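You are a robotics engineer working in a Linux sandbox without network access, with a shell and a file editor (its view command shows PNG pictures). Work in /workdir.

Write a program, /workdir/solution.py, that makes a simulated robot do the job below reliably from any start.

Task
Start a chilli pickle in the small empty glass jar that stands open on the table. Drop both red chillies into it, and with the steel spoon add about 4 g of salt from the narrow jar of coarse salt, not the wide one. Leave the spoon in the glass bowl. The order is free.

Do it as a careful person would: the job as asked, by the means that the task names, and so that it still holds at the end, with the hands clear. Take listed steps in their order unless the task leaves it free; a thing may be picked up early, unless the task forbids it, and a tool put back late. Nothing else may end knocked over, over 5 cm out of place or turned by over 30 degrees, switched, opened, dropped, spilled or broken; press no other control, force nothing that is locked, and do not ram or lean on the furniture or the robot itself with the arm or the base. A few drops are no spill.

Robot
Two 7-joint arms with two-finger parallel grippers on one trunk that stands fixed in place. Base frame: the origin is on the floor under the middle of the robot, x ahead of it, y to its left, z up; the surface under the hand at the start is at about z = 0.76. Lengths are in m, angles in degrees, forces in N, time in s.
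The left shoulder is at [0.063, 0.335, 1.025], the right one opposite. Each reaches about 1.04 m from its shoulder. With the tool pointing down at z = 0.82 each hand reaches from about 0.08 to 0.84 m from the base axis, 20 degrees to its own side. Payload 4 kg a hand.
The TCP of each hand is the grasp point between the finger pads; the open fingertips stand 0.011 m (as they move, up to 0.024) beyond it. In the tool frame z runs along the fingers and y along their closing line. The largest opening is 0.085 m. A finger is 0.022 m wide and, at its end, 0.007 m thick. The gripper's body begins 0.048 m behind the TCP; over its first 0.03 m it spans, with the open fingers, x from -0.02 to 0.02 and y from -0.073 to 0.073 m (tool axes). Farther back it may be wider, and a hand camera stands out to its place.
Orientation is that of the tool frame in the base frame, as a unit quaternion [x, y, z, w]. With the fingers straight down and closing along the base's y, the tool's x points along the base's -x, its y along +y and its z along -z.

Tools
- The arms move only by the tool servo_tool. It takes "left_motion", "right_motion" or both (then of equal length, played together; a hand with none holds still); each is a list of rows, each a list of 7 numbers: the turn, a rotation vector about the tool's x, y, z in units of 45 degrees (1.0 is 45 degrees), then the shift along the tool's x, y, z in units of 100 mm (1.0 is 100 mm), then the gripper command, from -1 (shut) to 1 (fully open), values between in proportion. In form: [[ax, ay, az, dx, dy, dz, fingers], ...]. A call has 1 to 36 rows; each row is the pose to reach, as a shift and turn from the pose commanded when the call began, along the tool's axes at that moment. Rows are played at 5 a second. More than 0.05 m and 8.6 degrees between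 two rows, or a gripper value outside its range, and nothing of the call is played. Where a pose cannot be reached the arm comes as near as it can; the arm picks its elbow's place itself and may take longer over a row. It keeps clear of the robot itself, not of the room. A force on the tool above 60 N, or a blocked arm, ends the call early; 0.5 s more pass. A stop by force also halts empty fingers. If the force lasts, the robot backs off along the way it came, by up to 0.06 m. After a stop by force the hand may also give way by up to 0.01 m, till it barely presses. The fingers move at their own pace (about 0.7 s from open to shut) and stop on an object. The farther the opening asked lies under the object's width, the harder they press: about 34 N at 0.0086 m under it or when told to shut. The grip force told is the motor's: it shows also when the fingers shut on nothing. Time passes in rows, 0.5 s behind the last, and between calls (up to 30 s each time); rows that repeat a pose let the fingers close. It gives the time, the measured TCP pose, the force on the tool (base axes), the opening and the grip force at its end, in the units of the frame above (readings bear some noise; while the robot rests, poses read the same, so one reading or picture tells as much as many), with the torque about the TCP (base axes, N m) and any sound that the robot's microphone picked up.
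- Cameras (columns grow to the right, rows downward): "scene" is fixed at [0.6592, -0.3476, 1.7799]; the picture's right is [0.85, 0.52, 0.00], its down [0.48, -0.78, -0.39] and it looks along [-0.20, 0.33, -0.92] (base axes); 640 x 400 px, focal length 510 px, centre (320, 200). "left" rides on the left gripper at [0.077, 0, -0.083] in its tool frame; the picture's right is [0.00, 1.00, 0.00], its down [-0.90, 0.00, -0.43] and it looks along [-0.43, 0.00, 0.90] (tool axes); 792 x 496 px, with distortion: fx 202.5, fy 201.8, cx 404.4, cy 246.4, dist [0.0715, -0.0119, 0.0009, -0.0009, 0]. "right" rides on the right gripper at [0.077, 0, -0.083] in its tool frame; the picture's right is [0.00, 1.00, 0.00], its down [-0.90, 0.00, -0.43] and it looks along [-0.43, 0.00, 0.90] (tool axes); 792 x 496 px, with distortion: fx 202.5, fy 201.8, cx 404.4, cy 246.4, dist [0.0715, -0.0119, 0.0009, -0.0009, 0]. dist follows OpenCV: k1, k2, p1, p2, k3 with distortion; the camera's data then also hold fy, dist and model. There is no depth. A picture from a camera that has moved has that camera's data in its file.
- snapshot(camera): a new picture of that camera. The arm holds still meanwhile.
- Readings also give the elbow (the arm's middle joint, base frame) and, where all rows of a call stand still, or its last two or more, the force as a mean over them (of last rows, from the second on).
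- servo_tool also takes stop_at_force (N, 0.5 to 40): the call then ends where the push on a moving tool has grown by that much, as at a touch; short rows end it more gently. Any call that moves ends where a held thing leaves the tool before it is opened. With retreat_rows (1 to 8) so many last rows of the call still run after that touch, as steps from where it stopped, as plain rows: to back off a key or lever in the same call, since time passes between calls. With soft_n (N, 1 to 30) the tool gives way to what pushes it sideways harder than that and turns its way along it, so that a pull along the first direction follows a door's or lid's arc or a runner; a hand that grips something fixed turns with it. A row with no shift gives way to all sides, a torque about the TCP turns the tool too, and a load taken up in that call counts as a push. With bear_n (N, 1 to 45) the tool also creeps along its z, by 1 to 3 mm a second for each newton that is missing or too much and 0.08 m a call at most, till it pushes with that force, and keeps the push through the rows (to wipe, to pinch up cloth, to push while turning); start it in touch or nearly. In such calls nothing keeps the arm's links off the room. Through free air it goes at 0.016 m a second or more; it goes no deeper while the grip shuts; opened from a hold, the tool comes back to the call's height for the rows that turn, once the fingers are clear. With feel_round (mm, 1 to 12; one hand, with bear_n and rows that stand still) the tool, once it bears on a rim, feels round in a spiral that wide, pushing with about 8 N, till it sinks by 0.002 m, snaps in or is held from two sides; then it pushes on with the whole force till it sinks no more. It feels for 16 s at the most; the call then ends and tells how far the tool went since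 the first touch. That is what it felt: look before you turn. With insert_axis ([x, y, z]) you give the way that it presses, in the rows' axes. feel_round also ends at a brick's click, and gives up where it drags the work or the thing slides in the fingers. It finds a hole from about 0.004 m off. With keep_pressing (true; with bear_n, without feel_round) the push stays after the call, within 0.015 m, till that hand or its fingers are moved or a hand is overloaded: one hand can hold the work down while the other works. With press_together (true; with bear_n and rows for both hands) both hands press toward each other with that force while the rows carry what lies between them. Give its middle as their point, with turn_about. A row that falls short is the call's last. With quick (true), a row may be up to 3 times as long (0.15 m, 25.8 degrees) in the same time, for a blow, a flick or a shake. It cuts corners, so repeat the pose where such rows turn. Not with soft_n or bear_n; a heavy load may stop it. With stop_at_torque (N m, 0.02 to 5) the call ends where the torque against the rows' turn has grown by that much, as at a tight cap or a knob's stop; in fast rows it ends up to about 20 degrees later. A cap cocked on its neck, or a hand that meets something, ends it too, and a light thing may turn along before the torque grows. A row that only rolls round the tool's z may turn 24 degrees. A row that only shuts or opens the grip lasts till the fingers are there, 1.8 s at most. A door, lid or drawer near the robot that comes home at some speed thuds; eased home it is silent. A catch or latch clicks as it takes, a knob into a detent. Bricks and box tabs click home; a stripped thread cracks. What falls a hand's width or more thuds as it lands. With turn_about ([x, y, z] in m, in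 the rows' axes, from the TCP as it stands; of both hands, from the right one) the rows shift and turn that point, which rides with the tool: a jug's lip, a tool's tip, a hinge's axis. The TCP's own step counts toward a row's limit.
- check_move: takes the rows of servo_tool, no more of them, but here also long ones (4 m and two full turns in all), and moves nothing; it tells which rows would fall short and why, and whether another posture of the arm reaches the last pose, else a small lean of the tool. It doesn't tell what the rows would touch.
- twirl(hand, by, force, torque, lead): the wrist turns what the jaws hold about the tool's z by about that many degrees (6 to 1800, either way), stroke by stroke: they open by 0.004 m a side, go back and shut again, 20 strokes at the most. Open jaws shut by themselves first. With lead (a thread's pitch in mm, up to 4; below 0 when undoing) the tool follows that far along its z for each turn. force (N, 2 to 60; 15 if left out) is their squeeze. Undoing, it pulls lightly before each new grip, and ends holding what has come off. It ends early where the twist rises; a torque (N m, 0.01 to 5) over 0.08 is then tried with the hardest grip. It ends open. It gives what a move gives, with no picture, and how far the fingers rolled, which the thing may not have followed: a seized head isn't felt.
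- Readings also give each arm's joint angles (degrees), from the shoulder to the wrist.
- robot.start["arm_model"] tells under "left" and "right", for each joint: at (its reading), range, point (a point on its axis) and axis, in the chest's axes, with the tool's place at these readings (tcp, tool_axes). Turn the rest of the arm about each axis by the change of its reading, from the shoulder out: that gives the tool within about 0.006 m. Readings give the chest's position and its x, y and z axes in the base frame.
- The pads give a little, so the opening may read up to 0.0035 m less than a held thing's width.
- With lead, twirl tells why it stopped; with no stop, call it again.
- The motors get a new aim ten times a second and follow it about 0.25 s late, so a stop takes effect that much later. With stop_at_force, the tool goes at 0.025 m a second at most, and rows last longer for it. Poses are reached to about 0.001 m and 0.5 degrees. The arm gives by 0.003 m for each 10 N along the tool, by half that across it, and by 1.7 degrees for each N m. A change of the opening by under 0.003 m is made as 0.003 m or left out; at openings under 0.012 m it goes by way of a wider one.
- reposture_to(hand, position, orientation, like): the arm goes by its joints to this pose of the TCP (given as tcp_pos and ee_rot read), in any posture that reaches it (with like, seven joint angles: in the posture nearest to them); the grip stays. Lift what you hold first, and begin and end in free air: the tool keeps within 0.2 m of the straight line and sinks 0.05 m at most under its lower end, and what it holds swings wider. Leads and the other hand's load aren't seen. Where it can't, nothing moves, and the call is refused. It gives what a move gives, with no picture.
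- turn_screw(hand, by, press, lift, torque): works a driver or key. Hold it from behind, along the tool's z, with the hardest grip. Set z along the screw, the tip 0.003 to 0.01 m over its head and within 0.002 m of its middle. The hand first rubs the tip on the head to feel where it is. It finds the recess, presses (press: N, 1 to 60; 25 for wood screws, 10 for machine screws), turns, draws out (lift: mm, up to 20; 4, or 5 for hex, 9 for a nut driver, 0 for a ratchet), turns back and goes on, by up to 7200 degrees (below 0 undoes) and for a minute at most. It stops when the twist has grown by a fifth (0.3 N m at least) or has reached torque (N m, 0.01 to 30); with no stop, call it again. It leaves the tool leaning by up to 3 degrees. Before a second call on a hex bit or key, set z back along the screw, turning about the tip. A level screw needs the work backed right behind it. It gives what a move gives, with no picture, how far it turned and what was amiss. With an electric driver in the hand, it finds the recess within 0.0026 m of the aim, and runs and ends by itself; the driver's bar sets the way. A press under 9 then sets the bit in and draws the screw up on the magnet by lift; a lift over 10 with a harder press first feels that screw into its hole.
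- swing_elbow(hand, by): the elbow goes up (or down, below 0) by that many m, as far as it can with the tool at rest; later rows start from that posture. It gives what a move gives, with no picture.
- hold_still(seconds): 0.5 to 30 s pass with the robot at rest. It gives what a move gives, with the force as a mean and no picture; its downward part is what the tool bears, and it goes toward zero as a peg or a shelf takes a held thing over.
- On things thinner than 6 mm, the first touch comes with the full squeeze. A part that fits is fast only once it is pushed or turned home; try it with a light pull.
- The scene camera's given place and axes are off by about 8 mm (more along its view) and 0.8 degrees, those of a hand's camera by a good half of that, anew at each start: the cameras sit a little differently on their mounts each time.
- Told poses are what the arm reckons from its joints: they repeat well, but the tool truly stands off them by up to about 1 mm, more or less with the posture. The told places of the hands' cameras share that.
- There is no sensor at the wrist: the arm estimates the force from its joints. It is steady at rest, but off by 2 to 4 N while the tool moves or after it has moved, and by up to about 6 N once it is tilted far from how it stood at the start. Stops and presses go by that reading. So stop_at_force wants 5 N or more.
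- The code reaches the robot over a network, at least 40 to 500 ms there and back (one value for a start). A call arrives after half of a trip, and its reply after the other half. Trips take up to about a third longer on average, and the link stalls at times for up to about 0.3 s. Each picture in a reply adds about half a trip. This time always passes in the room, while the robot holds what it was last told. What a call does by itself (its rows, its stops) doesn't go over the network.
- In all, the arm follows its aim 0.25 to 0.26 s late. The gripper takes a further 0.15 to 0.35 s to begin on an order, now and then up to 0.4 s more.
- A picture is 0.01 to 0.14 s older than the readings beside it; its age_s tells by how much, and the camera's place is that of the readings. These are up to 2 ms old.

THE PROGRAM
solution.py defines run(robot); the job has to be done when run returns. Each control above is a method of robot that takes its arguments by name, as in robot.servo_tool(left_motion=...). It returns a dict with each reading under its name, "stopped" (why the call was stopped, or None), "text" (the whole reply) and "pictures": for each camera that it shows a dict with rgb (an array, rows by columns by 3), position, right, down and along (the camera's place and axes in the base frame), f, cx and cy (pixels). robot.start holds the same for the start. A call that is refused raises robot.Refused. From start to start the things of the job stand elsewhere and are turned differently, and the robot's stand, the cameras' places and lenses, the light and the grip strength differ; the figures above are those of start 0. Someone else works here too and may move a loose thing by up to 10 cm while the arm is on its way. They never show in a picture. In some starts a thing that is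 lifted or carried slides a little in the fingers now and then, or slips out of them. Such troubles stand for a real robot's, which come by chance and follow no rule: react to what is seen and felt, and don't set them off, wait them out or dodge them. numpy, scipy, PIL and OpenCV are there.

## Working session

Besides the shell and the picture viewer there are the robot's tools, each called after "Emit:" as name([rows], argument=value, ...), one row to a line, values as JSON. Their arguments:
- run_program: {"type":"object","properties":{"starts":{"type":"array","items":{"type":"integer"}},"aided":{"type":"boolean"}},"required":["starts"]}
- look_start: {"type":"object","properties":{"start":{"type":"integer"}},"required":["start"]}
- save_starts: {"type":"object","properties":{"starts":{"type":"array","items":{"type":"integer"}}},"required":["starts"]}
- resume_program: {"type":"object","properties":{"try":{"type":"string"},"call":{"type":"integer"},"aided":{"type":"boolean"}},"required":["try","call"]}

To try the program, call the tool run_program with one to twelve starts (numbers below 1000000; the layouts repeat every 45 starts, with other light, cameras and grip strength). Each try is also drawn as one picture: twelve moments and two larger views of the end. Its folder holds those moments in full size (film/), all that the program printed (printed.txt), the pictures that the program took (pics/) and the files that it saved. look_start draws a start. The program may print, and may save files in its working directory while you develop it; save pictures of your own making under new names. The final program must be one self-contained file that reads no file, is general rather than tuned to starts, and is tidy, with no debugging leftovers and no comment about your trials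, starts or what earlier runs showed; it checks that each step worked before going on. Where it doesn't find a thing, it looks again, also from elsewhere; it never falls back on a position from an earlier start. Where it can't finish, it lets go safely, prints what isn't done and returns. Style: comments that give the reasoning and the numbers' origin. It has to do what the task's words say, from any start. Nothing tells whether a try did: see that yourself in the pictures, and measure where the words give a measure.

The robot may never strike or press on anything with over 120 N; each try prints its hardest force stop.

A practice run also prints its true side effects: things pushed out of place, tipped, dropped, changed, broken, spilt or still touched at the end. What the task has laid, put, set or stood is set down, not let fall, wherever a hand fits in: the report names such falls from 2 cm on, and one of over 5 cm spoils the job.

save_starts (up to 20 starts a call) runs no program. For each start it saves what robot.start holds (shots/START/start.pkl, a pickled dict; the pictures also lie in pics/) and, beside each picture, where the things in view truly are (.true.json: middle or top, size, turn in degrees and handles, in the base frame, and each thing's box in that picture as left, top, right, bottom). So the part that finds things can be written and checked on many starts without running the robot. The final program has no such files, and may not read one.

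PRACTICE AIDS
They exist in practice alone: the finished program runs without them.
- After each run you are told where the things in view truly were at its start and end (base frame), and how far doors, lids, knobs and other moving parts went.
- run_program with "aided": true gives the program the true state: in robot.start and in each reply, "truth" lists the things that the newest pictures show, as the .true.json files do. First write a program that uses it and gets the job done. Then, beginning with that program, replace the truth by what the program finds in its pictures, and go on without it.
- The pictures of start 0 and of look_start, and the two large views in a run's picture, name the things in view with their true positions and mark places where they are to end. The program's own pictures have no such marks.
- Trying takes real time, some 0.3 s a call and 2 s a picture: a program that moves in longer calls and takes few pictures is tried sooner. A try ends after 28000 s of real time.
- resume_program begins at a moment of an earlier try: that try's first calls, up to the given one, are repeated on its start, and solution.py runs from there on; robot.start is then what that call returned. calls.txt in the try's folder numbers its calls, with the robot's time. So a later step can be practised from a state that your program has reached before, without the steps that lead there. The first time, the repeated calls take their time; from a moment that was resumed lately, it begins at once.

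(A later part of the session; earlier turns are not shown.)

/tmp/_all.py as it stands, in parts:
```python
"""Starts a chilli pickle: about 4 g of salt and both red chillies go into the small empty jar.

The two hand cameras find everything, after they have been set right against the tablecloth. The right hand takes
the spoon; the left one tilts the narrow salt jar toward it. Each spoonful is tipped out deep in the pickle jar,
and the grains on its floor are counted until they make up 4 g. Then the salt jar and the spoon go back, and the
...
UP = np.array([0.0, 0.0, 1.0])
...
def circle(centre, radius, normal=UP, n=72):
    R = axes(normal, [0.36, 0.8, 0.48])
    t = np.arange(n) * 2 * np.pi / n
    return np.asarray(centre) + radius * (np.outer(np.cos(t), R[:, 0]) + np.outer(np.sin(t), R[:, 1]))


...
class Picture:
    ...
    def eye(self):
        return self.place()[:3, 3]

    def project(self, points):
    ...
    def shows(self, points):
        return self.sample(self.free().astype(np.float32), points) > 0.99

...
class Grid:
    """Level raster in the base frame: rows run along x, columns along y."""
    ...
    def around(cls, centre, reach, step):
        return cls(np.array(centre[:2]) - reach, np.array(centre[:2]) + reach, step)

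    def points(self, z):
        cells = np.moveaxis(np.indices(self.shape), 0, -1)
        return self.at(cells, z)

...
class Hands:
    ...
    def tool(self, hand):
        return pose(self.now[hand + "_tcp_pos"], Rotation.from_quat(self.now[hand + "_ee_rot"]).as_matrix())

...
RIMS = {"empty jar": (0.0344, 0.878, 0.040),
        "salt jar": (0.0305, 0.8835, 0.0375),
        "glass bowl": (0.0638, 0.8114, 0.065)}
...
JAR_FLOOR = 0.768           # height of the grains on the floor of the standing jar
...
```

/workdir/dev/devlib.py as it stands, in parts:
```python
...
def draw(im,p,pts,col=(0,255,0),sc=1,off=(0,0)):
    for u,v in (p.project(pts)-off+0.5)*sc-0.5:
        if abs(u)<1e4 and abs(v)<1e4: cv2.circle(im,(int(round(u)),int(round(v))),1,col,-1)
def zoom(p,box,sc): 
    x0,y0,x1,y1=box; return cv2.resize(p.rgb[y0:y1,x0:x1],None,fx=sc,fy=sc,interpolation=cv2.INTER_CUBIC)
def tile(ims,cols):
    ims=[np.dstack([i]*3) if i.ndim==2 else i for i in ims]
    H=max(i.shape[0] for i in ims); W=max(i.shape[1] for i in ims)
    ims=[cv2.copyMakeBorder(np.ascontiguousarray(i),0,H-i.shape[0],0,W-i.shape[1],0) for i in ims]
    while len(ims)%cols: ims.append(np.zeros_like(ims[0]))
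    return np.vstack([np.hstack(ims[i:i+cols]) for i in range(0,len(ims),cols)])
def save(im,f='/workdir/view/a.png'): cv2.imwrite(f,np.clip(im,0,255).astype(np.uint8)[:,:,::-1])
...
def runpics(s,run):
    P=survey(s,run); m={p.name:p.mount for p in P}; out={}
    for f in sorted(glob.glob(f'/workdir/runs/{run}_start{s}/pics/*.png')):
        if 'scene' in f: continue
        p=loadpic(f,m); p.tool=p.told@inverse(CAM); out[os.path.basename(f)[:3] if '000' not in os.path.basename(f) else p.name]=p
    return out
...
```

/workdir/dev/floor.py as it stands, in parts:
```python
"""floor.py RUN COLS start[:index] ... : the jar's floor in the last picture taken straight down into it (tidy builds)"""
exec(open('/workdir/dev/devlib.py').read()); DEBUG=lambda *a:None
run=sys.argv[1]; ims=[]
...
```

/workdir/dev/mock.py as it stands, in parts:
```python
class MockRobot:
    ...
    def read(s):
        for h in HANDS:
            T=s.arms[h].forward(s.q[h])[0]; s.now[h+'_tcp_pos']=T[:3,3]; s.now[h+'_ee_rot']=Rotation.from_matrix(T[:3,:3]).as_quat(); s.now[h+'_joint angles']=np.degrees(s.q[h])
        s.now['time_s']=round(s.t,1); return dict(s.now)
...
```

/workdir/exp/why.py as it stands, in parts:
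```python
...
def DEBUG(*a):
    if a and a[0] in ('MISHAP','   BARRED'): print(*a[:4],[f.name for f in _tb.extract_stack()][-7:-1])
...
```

View /workdir/view/a.png

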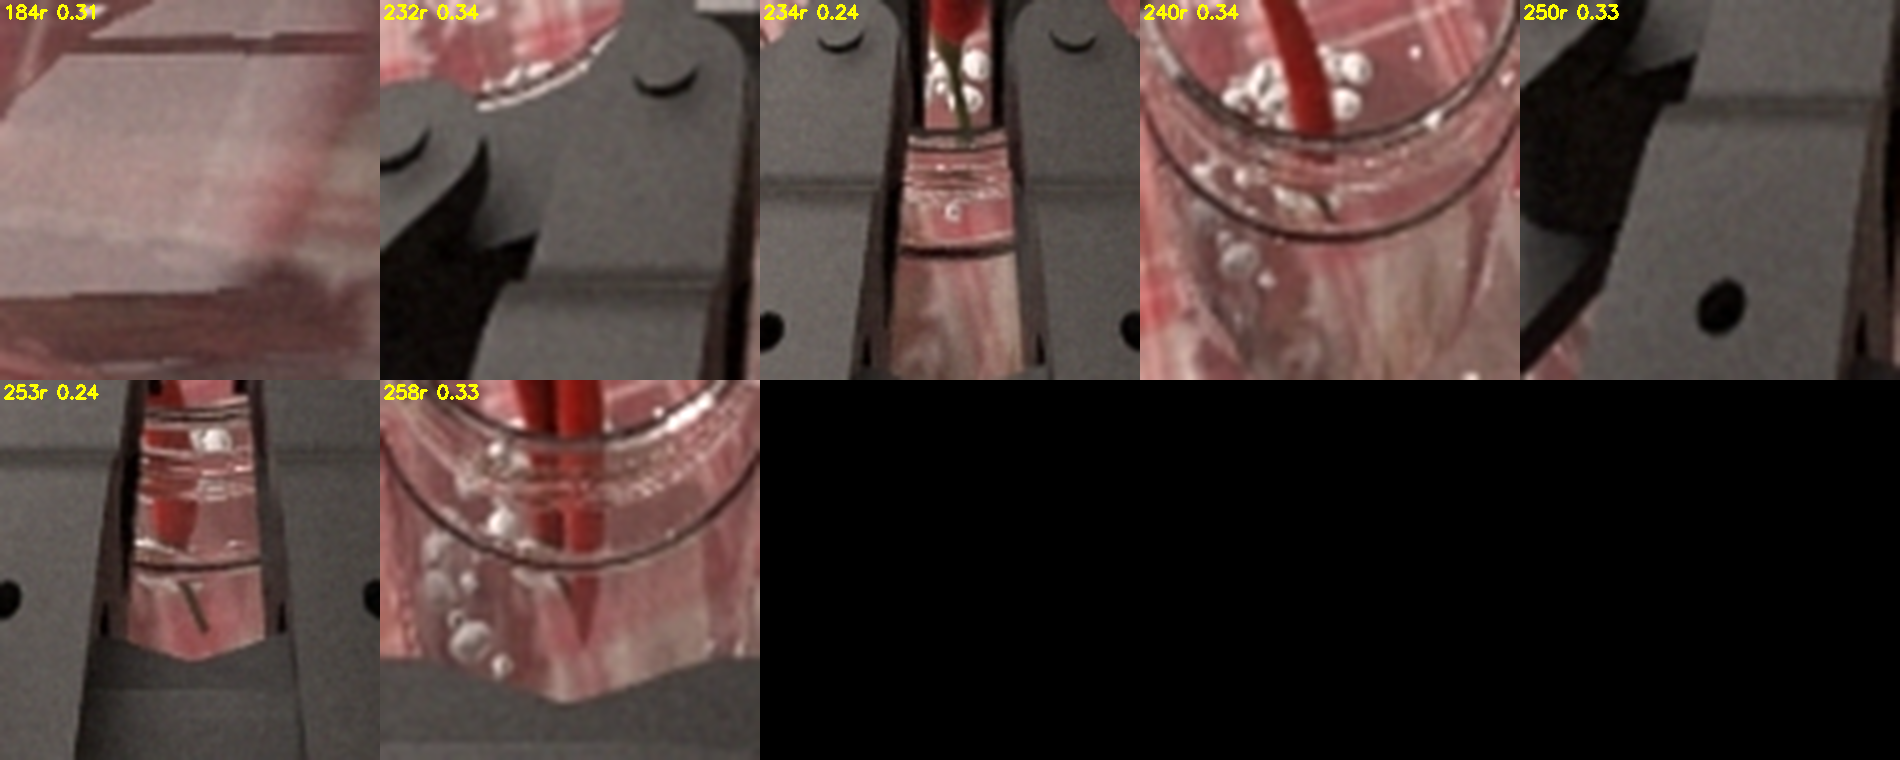

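View /workdir/runs/037_start108/film.png

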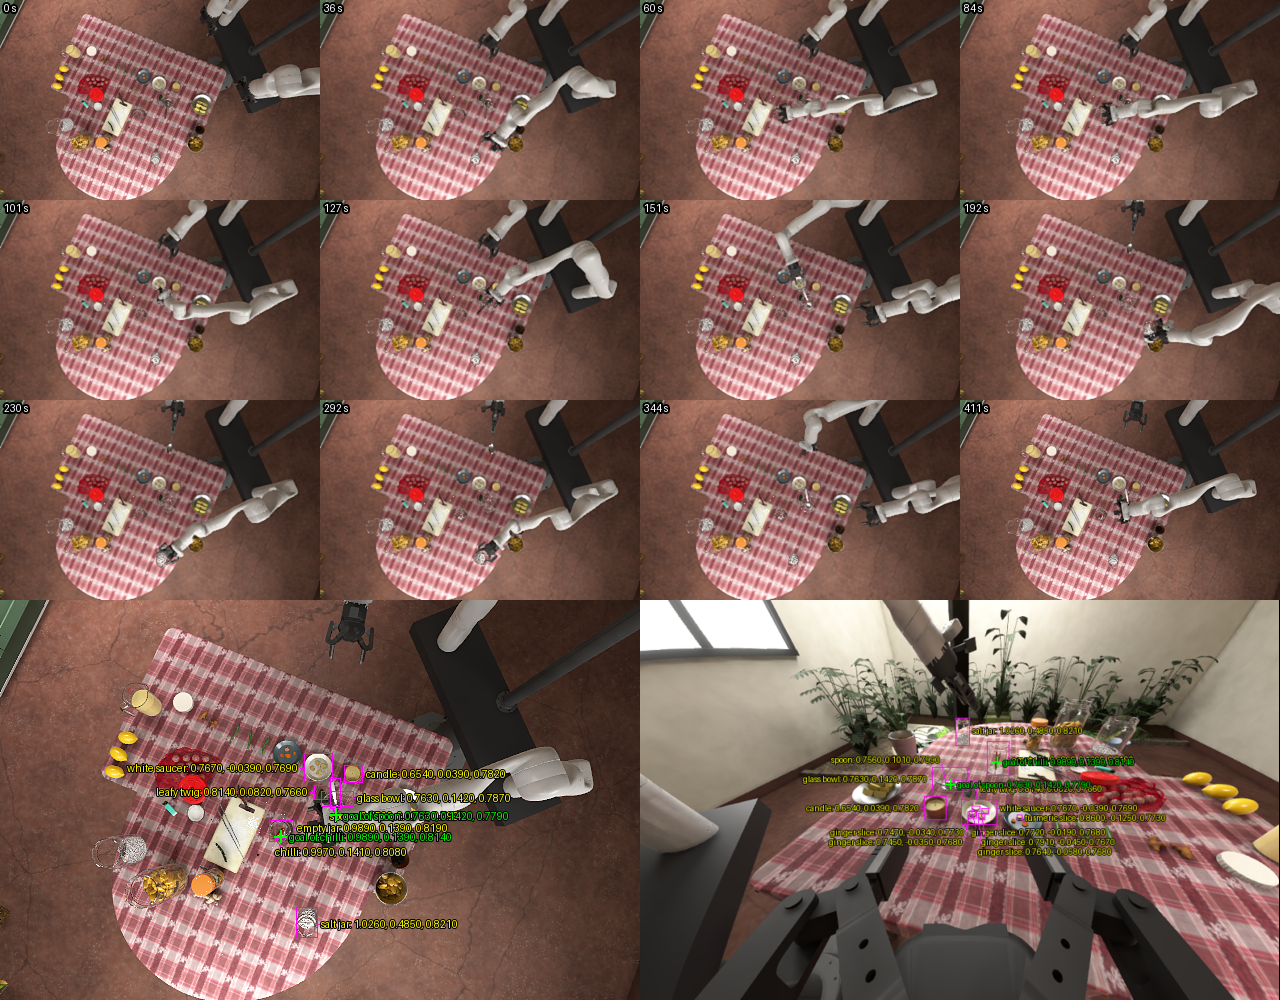

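```bash
cd /workdir && cat > /tmp/v108b.py <<'EOF'
exec(open('/workdir/dev/devlib.py').read()); DEBUG=lambda *a:None
P=runpics(108,'037'); ims=[]
fl=np.array([0.989,0.139,0.765])
for n,p in P.items():
    if n.isdigit() and int(n)>135: print(n,p.name,p.eye.round(2),round(np.linalg.norm(p.eye-fl),2),end=' | ')
for n in ('240','258'):
    p=P[n]; pts=Grid.around(fl,0.042,0.000125).points(JAR_FLOOR)
    g=cv2.remap(p.rgb,p.project(pts).astype(np.float32),None,cv2.INTER_LANCZOS4).astype(np.float32)[...,1:].mean(2)
    lo,hi=np.percentile(g,20),np.percentile(g,99.7); g=np.dstack([np.clip((g-lo)/(hi-lo),0,1)*255]*3).astype(np.uint8).copy()
    cv2.putText(g,n,(5,20),0,0.6,(255,255,0),2); ims.append(g)
for n,p in P.items():
    if n.isdigit() and p.name=='left' and 160<int(n)<186 and abs(p.tool[2,1])>0.4:
        im=zoom(p,(370,120,504,254),5).copy(); cv2.putText(im,n,(5,20),0,0.6,(255,255,0),2); ims.append(im)
save(tile(ims,3))
EOF
python3 /tmp/v108b.py
```

```text
136 left [0.89 0.43 1.06] 0.43 | 140 left [0.89 0.43 0.94] 0.35 | 150 left [0.87 0.42 0.99] 0.38 | 154 left [0.88 0.43 1.01] 0.39 | 156 left [0.91 0.44 0.95] 0.36 | 161 left [0.9  0.43 1.05] 0.42 | 163 left [0.65 0.22 1.08] 0.47 | 166 left [0.65 0.22 1.08] 0.47 | 170 left [0.65 0.12 1.07] 0.46 | 173 left [0.65 0.09 1.08] 0.47 | 175 left [0.65 0.09 1.08] 0.47 | 178 left [0.65 0.09 1.08] 0.47 | 182 right [ 0.89 -0.01  0.99] 0.29 | 184 right [ 0.88 -0.02  1.01] 0.31 | 191 left [0.88 0.43 1.06] 0.43 | 197 left [0.88 0.42 0.93] 0.35 | 203 left [0.86 0.42 0.98] 0.38 | 204 left [0.86 0.42 0.99] 0.38 | 210 left [0.59 0.04 1.18] 0.58 | 213 right [ 0.79 -0.07  0.97] 0.35 | 219 right [ 0.72 -0.07  1.  ] 0.41 | 223 right [ 0.68 -0.16  0.98] 0.48 | 232 right [0.9  0.02 1.07] 0.34 | 234 right [0.92 0.1  0.99] 0.24 | 240 right [0.88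 0.08 1.08] 0.34 | 243 right [ 0.86 -0.46  0.99] 0.65 | 250 right [0.89 0.01 1.06] 0.33 | 253 right [0.9  0.09 0.98] 0.24 | 258 right [0.87 0.07 1.07] 0.33 | 260 left [0.9  0.46 1.15] 0.51 | 261 left [0.9  0.46 1.15] 0.51 | 263 left [0.9  0.46 1.15] 0.51 | 267 left [0.87 0.16 1.14] 0.4 | 268 left [0.87 0.16 1.14] 0.4 | 270 left [0.87 0.16 1.14] 0.4 | 
```

View /workdir/view/a.png

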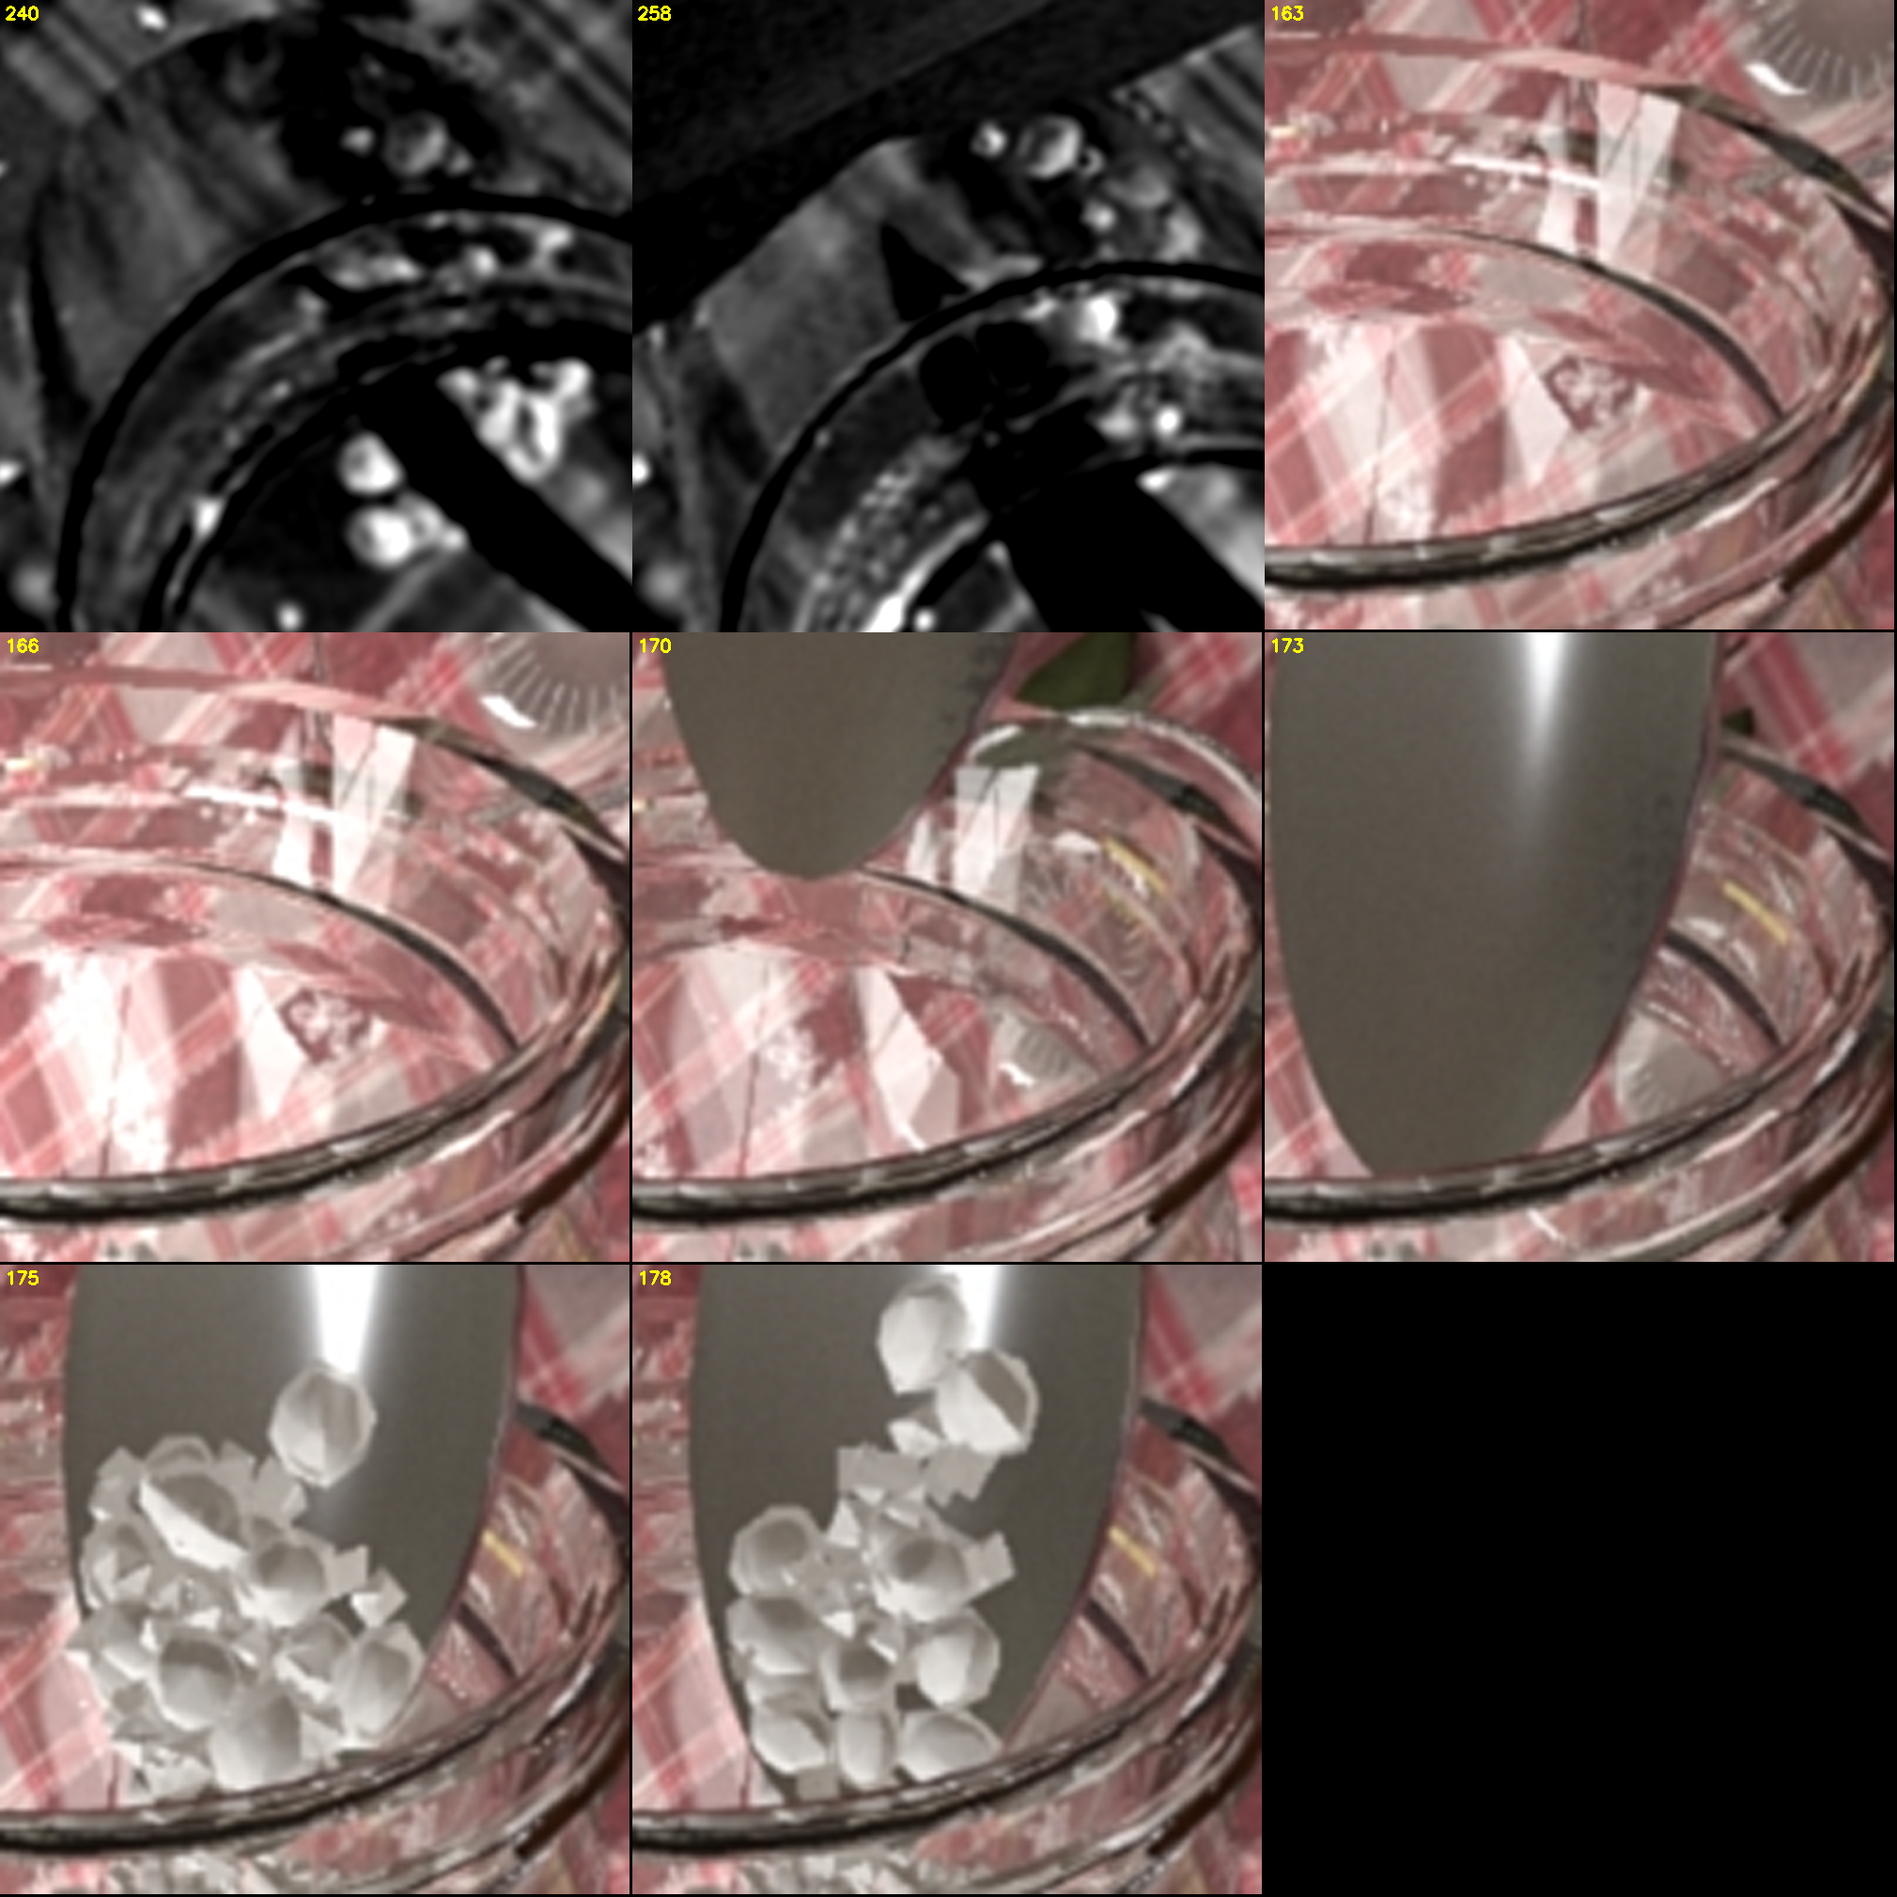

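```bash
cd /workdir && cat > /tmp/trk.py <<'EOF'
exec(open('/workdir/dev/devlib.py').read()); DEBUG=lambda *a:None
ims=[]
for s,name,a,b,last in ((98,'salt jar',(0.796,0.047),(0.783,0.111),70),(99,'empty jar',(0.819,0.101),(0.846,0.168),45)):
    P=runpics(s,'037'); z=RIMS[name][1]; A=np.array([*a,z]); B=np.array([*b,z]); c=(A+B)/2; row=[]
    for n,p in P.items():
        if not n.isdigit() or int(n)>last or not p.shows(np.array([A,B])).any(): continue
        d=np.linalg.norm(p.eye-c); u,v=p.project((c-0.03*UP)[None])[0].astype(int); r=int(0.11*202/d)
        if u-r<0 or v-r<0 or u+r>792 or v+r>496: continue
        sc=240/(2*r); im=cv2.resize(p.rgb[v-r:v+r,u-r:u+r],(240,240),interpolation=cv2.INTER_CUBIC).copy()
        draw(im,p,circle(A,RIMS[name][0],n=14),(0,255,0),sc,(u-r,v-r)); draw(im,p,circle(B,RIMS[name][0],n=14),(0,200,255),sc,(u-r,v-r))
        cv2.putText(im,'%d:%s%s'%(s,n,p.name[0]),(3,16),0,0.55,(255,255,0),2); row.append(im)
    ims+=row[:16]+[np.zeros((240,240,3),np.uint8)]*((-len(row[:16]))%8)
save(tile(ims,8))
EOF
python3 /tmp/trk.py
```

```text
(no output)
```

View /workdir/view/a.png

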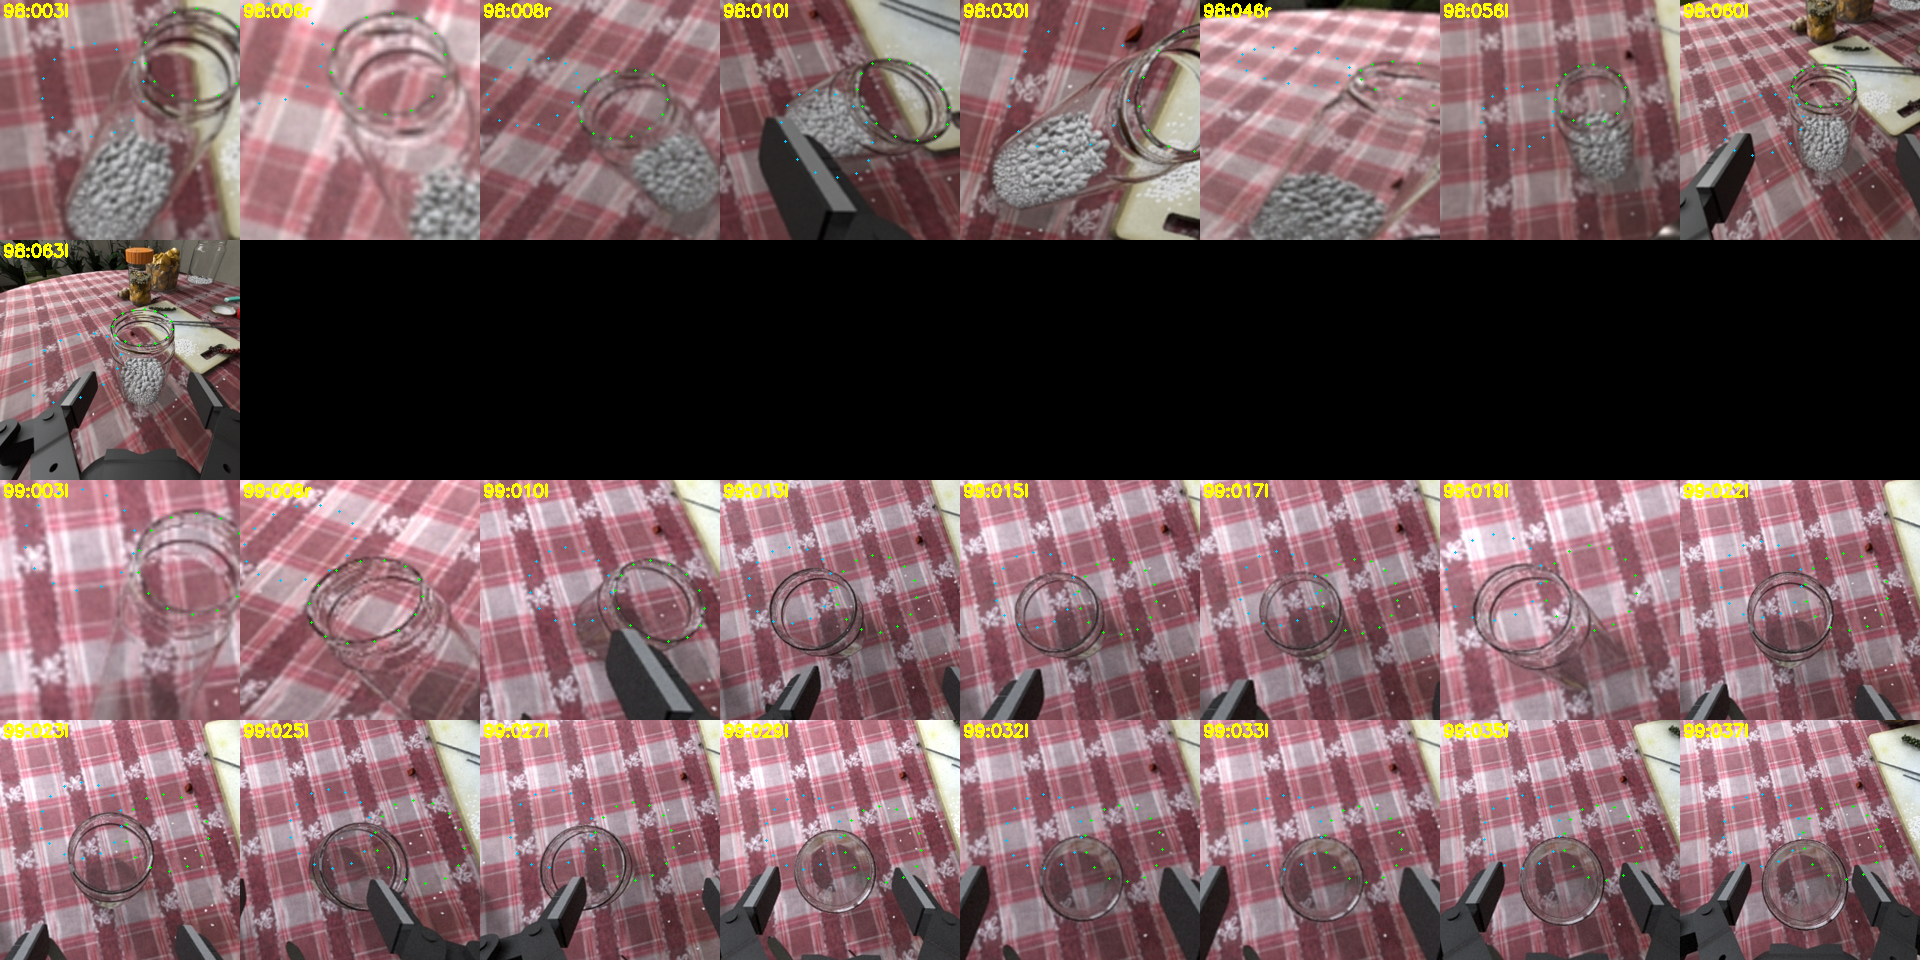

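```bash
cd /workdir && cat > /tmp/trk2.py <<'EOF'
exec(open('/workdir/dev/devlib.py').read()); DEBUG=lambda *a:None
ims=[]
s,name,a,b=98,'salt jar',(0.796,0.047),(0.783,0.111)
P=runpics(s,'037'); z=RIMS[name][1]; A=np.array([*a,z]); B=np.array([*b,z]); c=(A+B)/2
for n,p in P.items():
    if not n.isdigit() or int(n)<63: continue
    d=np.linalg.norm(p.eye-c); u,v=p.project((c-0.03*UP)[None])[0].astype(int); r=min(200,int(0.12*202/d))
    if not(0<u<792 and 0<v<496) or (c-p.eye)@p.told[:3,2]<0: continue
    big=cv2.copyMakeBorder(p.rgb,200,200,200,200,0)
    sc=240/(2*r); im=cv2.resize(big[v-r+200:v+r+200,u-r+200:u+r+200],(240,240),interpolation=cv2.INTER_CUBIC).copy()
    draw(im,p,circle(A,RIMS[name][0],n=14),(0,255,0),sc,(u-r,v-r)); draw(im,p,circle(B,RIMS[name][0],n=14),(0,200,255),sc,(u-r,v-r))
    cv2.putText(im,'%s%s'%(n,p.name[0]),(3,16),0,0.55,(255,255,0),2); ims.append(im)
print(len(ims)); save(tile(ims,8))
EOF
python3 /tmp/trk2.py; sed -n 201,297p src/70_salt.py
```

```text
63
    def take_salt_jar(self):
        """From the side and low down, near its centre of mass, where the 3.5 N of its weight cannot
        turn it between the pads. The palm stays just clear of the glass. Where it can, the hand comes
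        from a little higher, where its camera sees the rim against the salt."""
        def standing(rim, grip):
            return pose([*rim[:2], TABLE + JAR_HEIGHT], axes(UP, grip[:3, 2]))

        def options(rim):
            toward = azimuth_of(rim - self.arms["left"].shoulder)
            found = []
            for more, dip, rise in itertools.product(range(-60, 61, 12), (20, 26), (0.0, 0.05)):
                short, slide = 0.002 if dip == 20 else 0.0055, self.slide_for(rim, toward + more)
                grip = pose([*rim[:2], TABLE + 0.052] - short * heading(toward + more),
                            axes(heading(toward + more, dip), UP))
                drawn = shifted(grip, 0.002 * UP + (0 if slide is None else slide))
                held = inverse(standing(rim, grip)) @ grip
                keys = [shifted(back(grip, 0.095), (0.015 + rise) * UP), shifted(back(grip, 0.055), rise / 2 * UP),
                        grip, drawn, shifted(drawn, 0.14 * UP), *[jar @ held for jar in self.station_at(0.62, 0.18, 0)]]
                found.append((abs(more) / 25 + (dip - 20) / 2 - rise * 40 + 20 * (slide is None), keys))
            return found

        self.rise("left")
        index, _ = self.come_to("left", "salt jar", options, closer=1, opening=0.085, skip=("salt jar",))
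        _, near, grip, drawn, up, *_ = options(self.places["salt jar"])[index][1]
        self.go("left", near, grip, step=0.015)
        jar, self.home = standing(self.places["salt jar"], grip), standing(self.homes["salt jar"], grip)
        self.slide = (drawn - grip + jar - self.home)[:3, 3] * [1, 1, 0]
        self.grasp("left", "salt jar", (0.069, 0.079), inverse(grip) @ jar, [(0, 0, -0.085, 0.04), (0, 0, -0.03, 0.04)])
        self.station = None
        self.room.glass.pop("salt jar", None)
        self.go("left", *line(grip, drawn, 0.012), up, step=0.02)

    def see_held_jar(self):
        """Whether the jar shows where it should be in the hand. In poor light the score is lower
        throughout, so the same low score is not doubted twice."""
        seen, fit = fit_held_jar(self.picture("left"), self.in_hand["left"])
        if fit < self.jar_fit or abs(self.opening("left") - self.width["left"]) > 0.004:
            self.jar_fit = min(self.jar_fit, max(0.85 * fit, 0.24))
            return False
        self.hold("left", seen)
        return True

    def jar_sits_well(self):
        """A jar that has slid far would lead the spoon's handle against the left camera."""
        if not self.see_held_jar():
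            return False
        camera = carry(inverse(self.in_hand["left"]), (0.077, 0, -0.083))
        DEBUG('   camera in jar frame', camera.round(4))
        return camera[0] < -0.035 and camera[2] < 0.05

    def jar_stage(self):
        gaps = [gap(self.aim["left"], self.holding("left", jar)) for jar in self.station]
        return int(np.argmin(np.dot(gaps, (1, 0.003))))

    def move_jar(self, stage):
        """Along the station's poses, from the one that the jar is nearest to."""
        keys, now = [self.holding("left", jar) for jar in self.station], self.jar_stage()
        way = keys[now + 1:stage + 1] if stage > now else keys[stage:now][::-1]
        self.go("left", *way or [keys[stage]], step=0.02, swing=6)

    def part_hands(self):
        """The jar draws back from the spoon, which first comes to the middle of its mouth."""
        if self.held["left"] and self.station and self.jar_stage() > DRAWN_BACK:
            if self.held["right"] and gap(self.aim["right"], *self.in_jar(self.station[-1], SHOW))[0] > 0.005:
                self.go("right", *self.in_jar(self.station[-1], SHOW), step=0.01, swing=5)
            self.move_jar(DRAWN_BACK)

    def put_salt_jar_back(self):
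        """To the place and the turn that it had. It is lowered till the table takes it: the last 8 mm
        by feel, or the last 90 where it may hang lower in the hand than it did."""
        def over(height):
            return self.holding("left", shifted(self.home, self.slide + height * UP))

        if self.station:
            self.move_jar(UPRIGHT)
            self.station = None
            self.go_best("left", [(0, [over(0.15)])], steady=True)
        sure = self.see_held_jar()
        self.go("left", over(0.09), step=0.025)
        if sure:
            self.go("left", over(0.025), step=0.025)
            self.see_held_jar()
            self.go("left", over(0.006), step=0.008)
        self.move("left", over(-0.002), step=0.002 if sure else 0.004, stop_at_force=8)
        DEBUG('   set down', sure, self.now['stopped'], (self.tool('left') @ self.in_hand['left'])[:3, 3] - self.home[:3, 3], self.now['left_contact_force'])
        if np.linalg.norm(self.slide) > 0.005:
            steps = 0.0015 * UP, 0.0015 * UP - self.slide, -self.slide
            self.move("left", *[shifted(self.tool("left"), by) for by in steps], step=0.012)
        place = carry(self.tool("left"), self.in_hand["left"][:3, 3])
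        self.release("left", 0.085)
        self.note("salt jar", place)
        here = self.aim["left"]
        self.go("left", back(here, 0.055), shifted(back(here, 0.095), 0.065 * UP), step=0.02)
        self.still_there("salt jar", "left")

    # -- scooping
```

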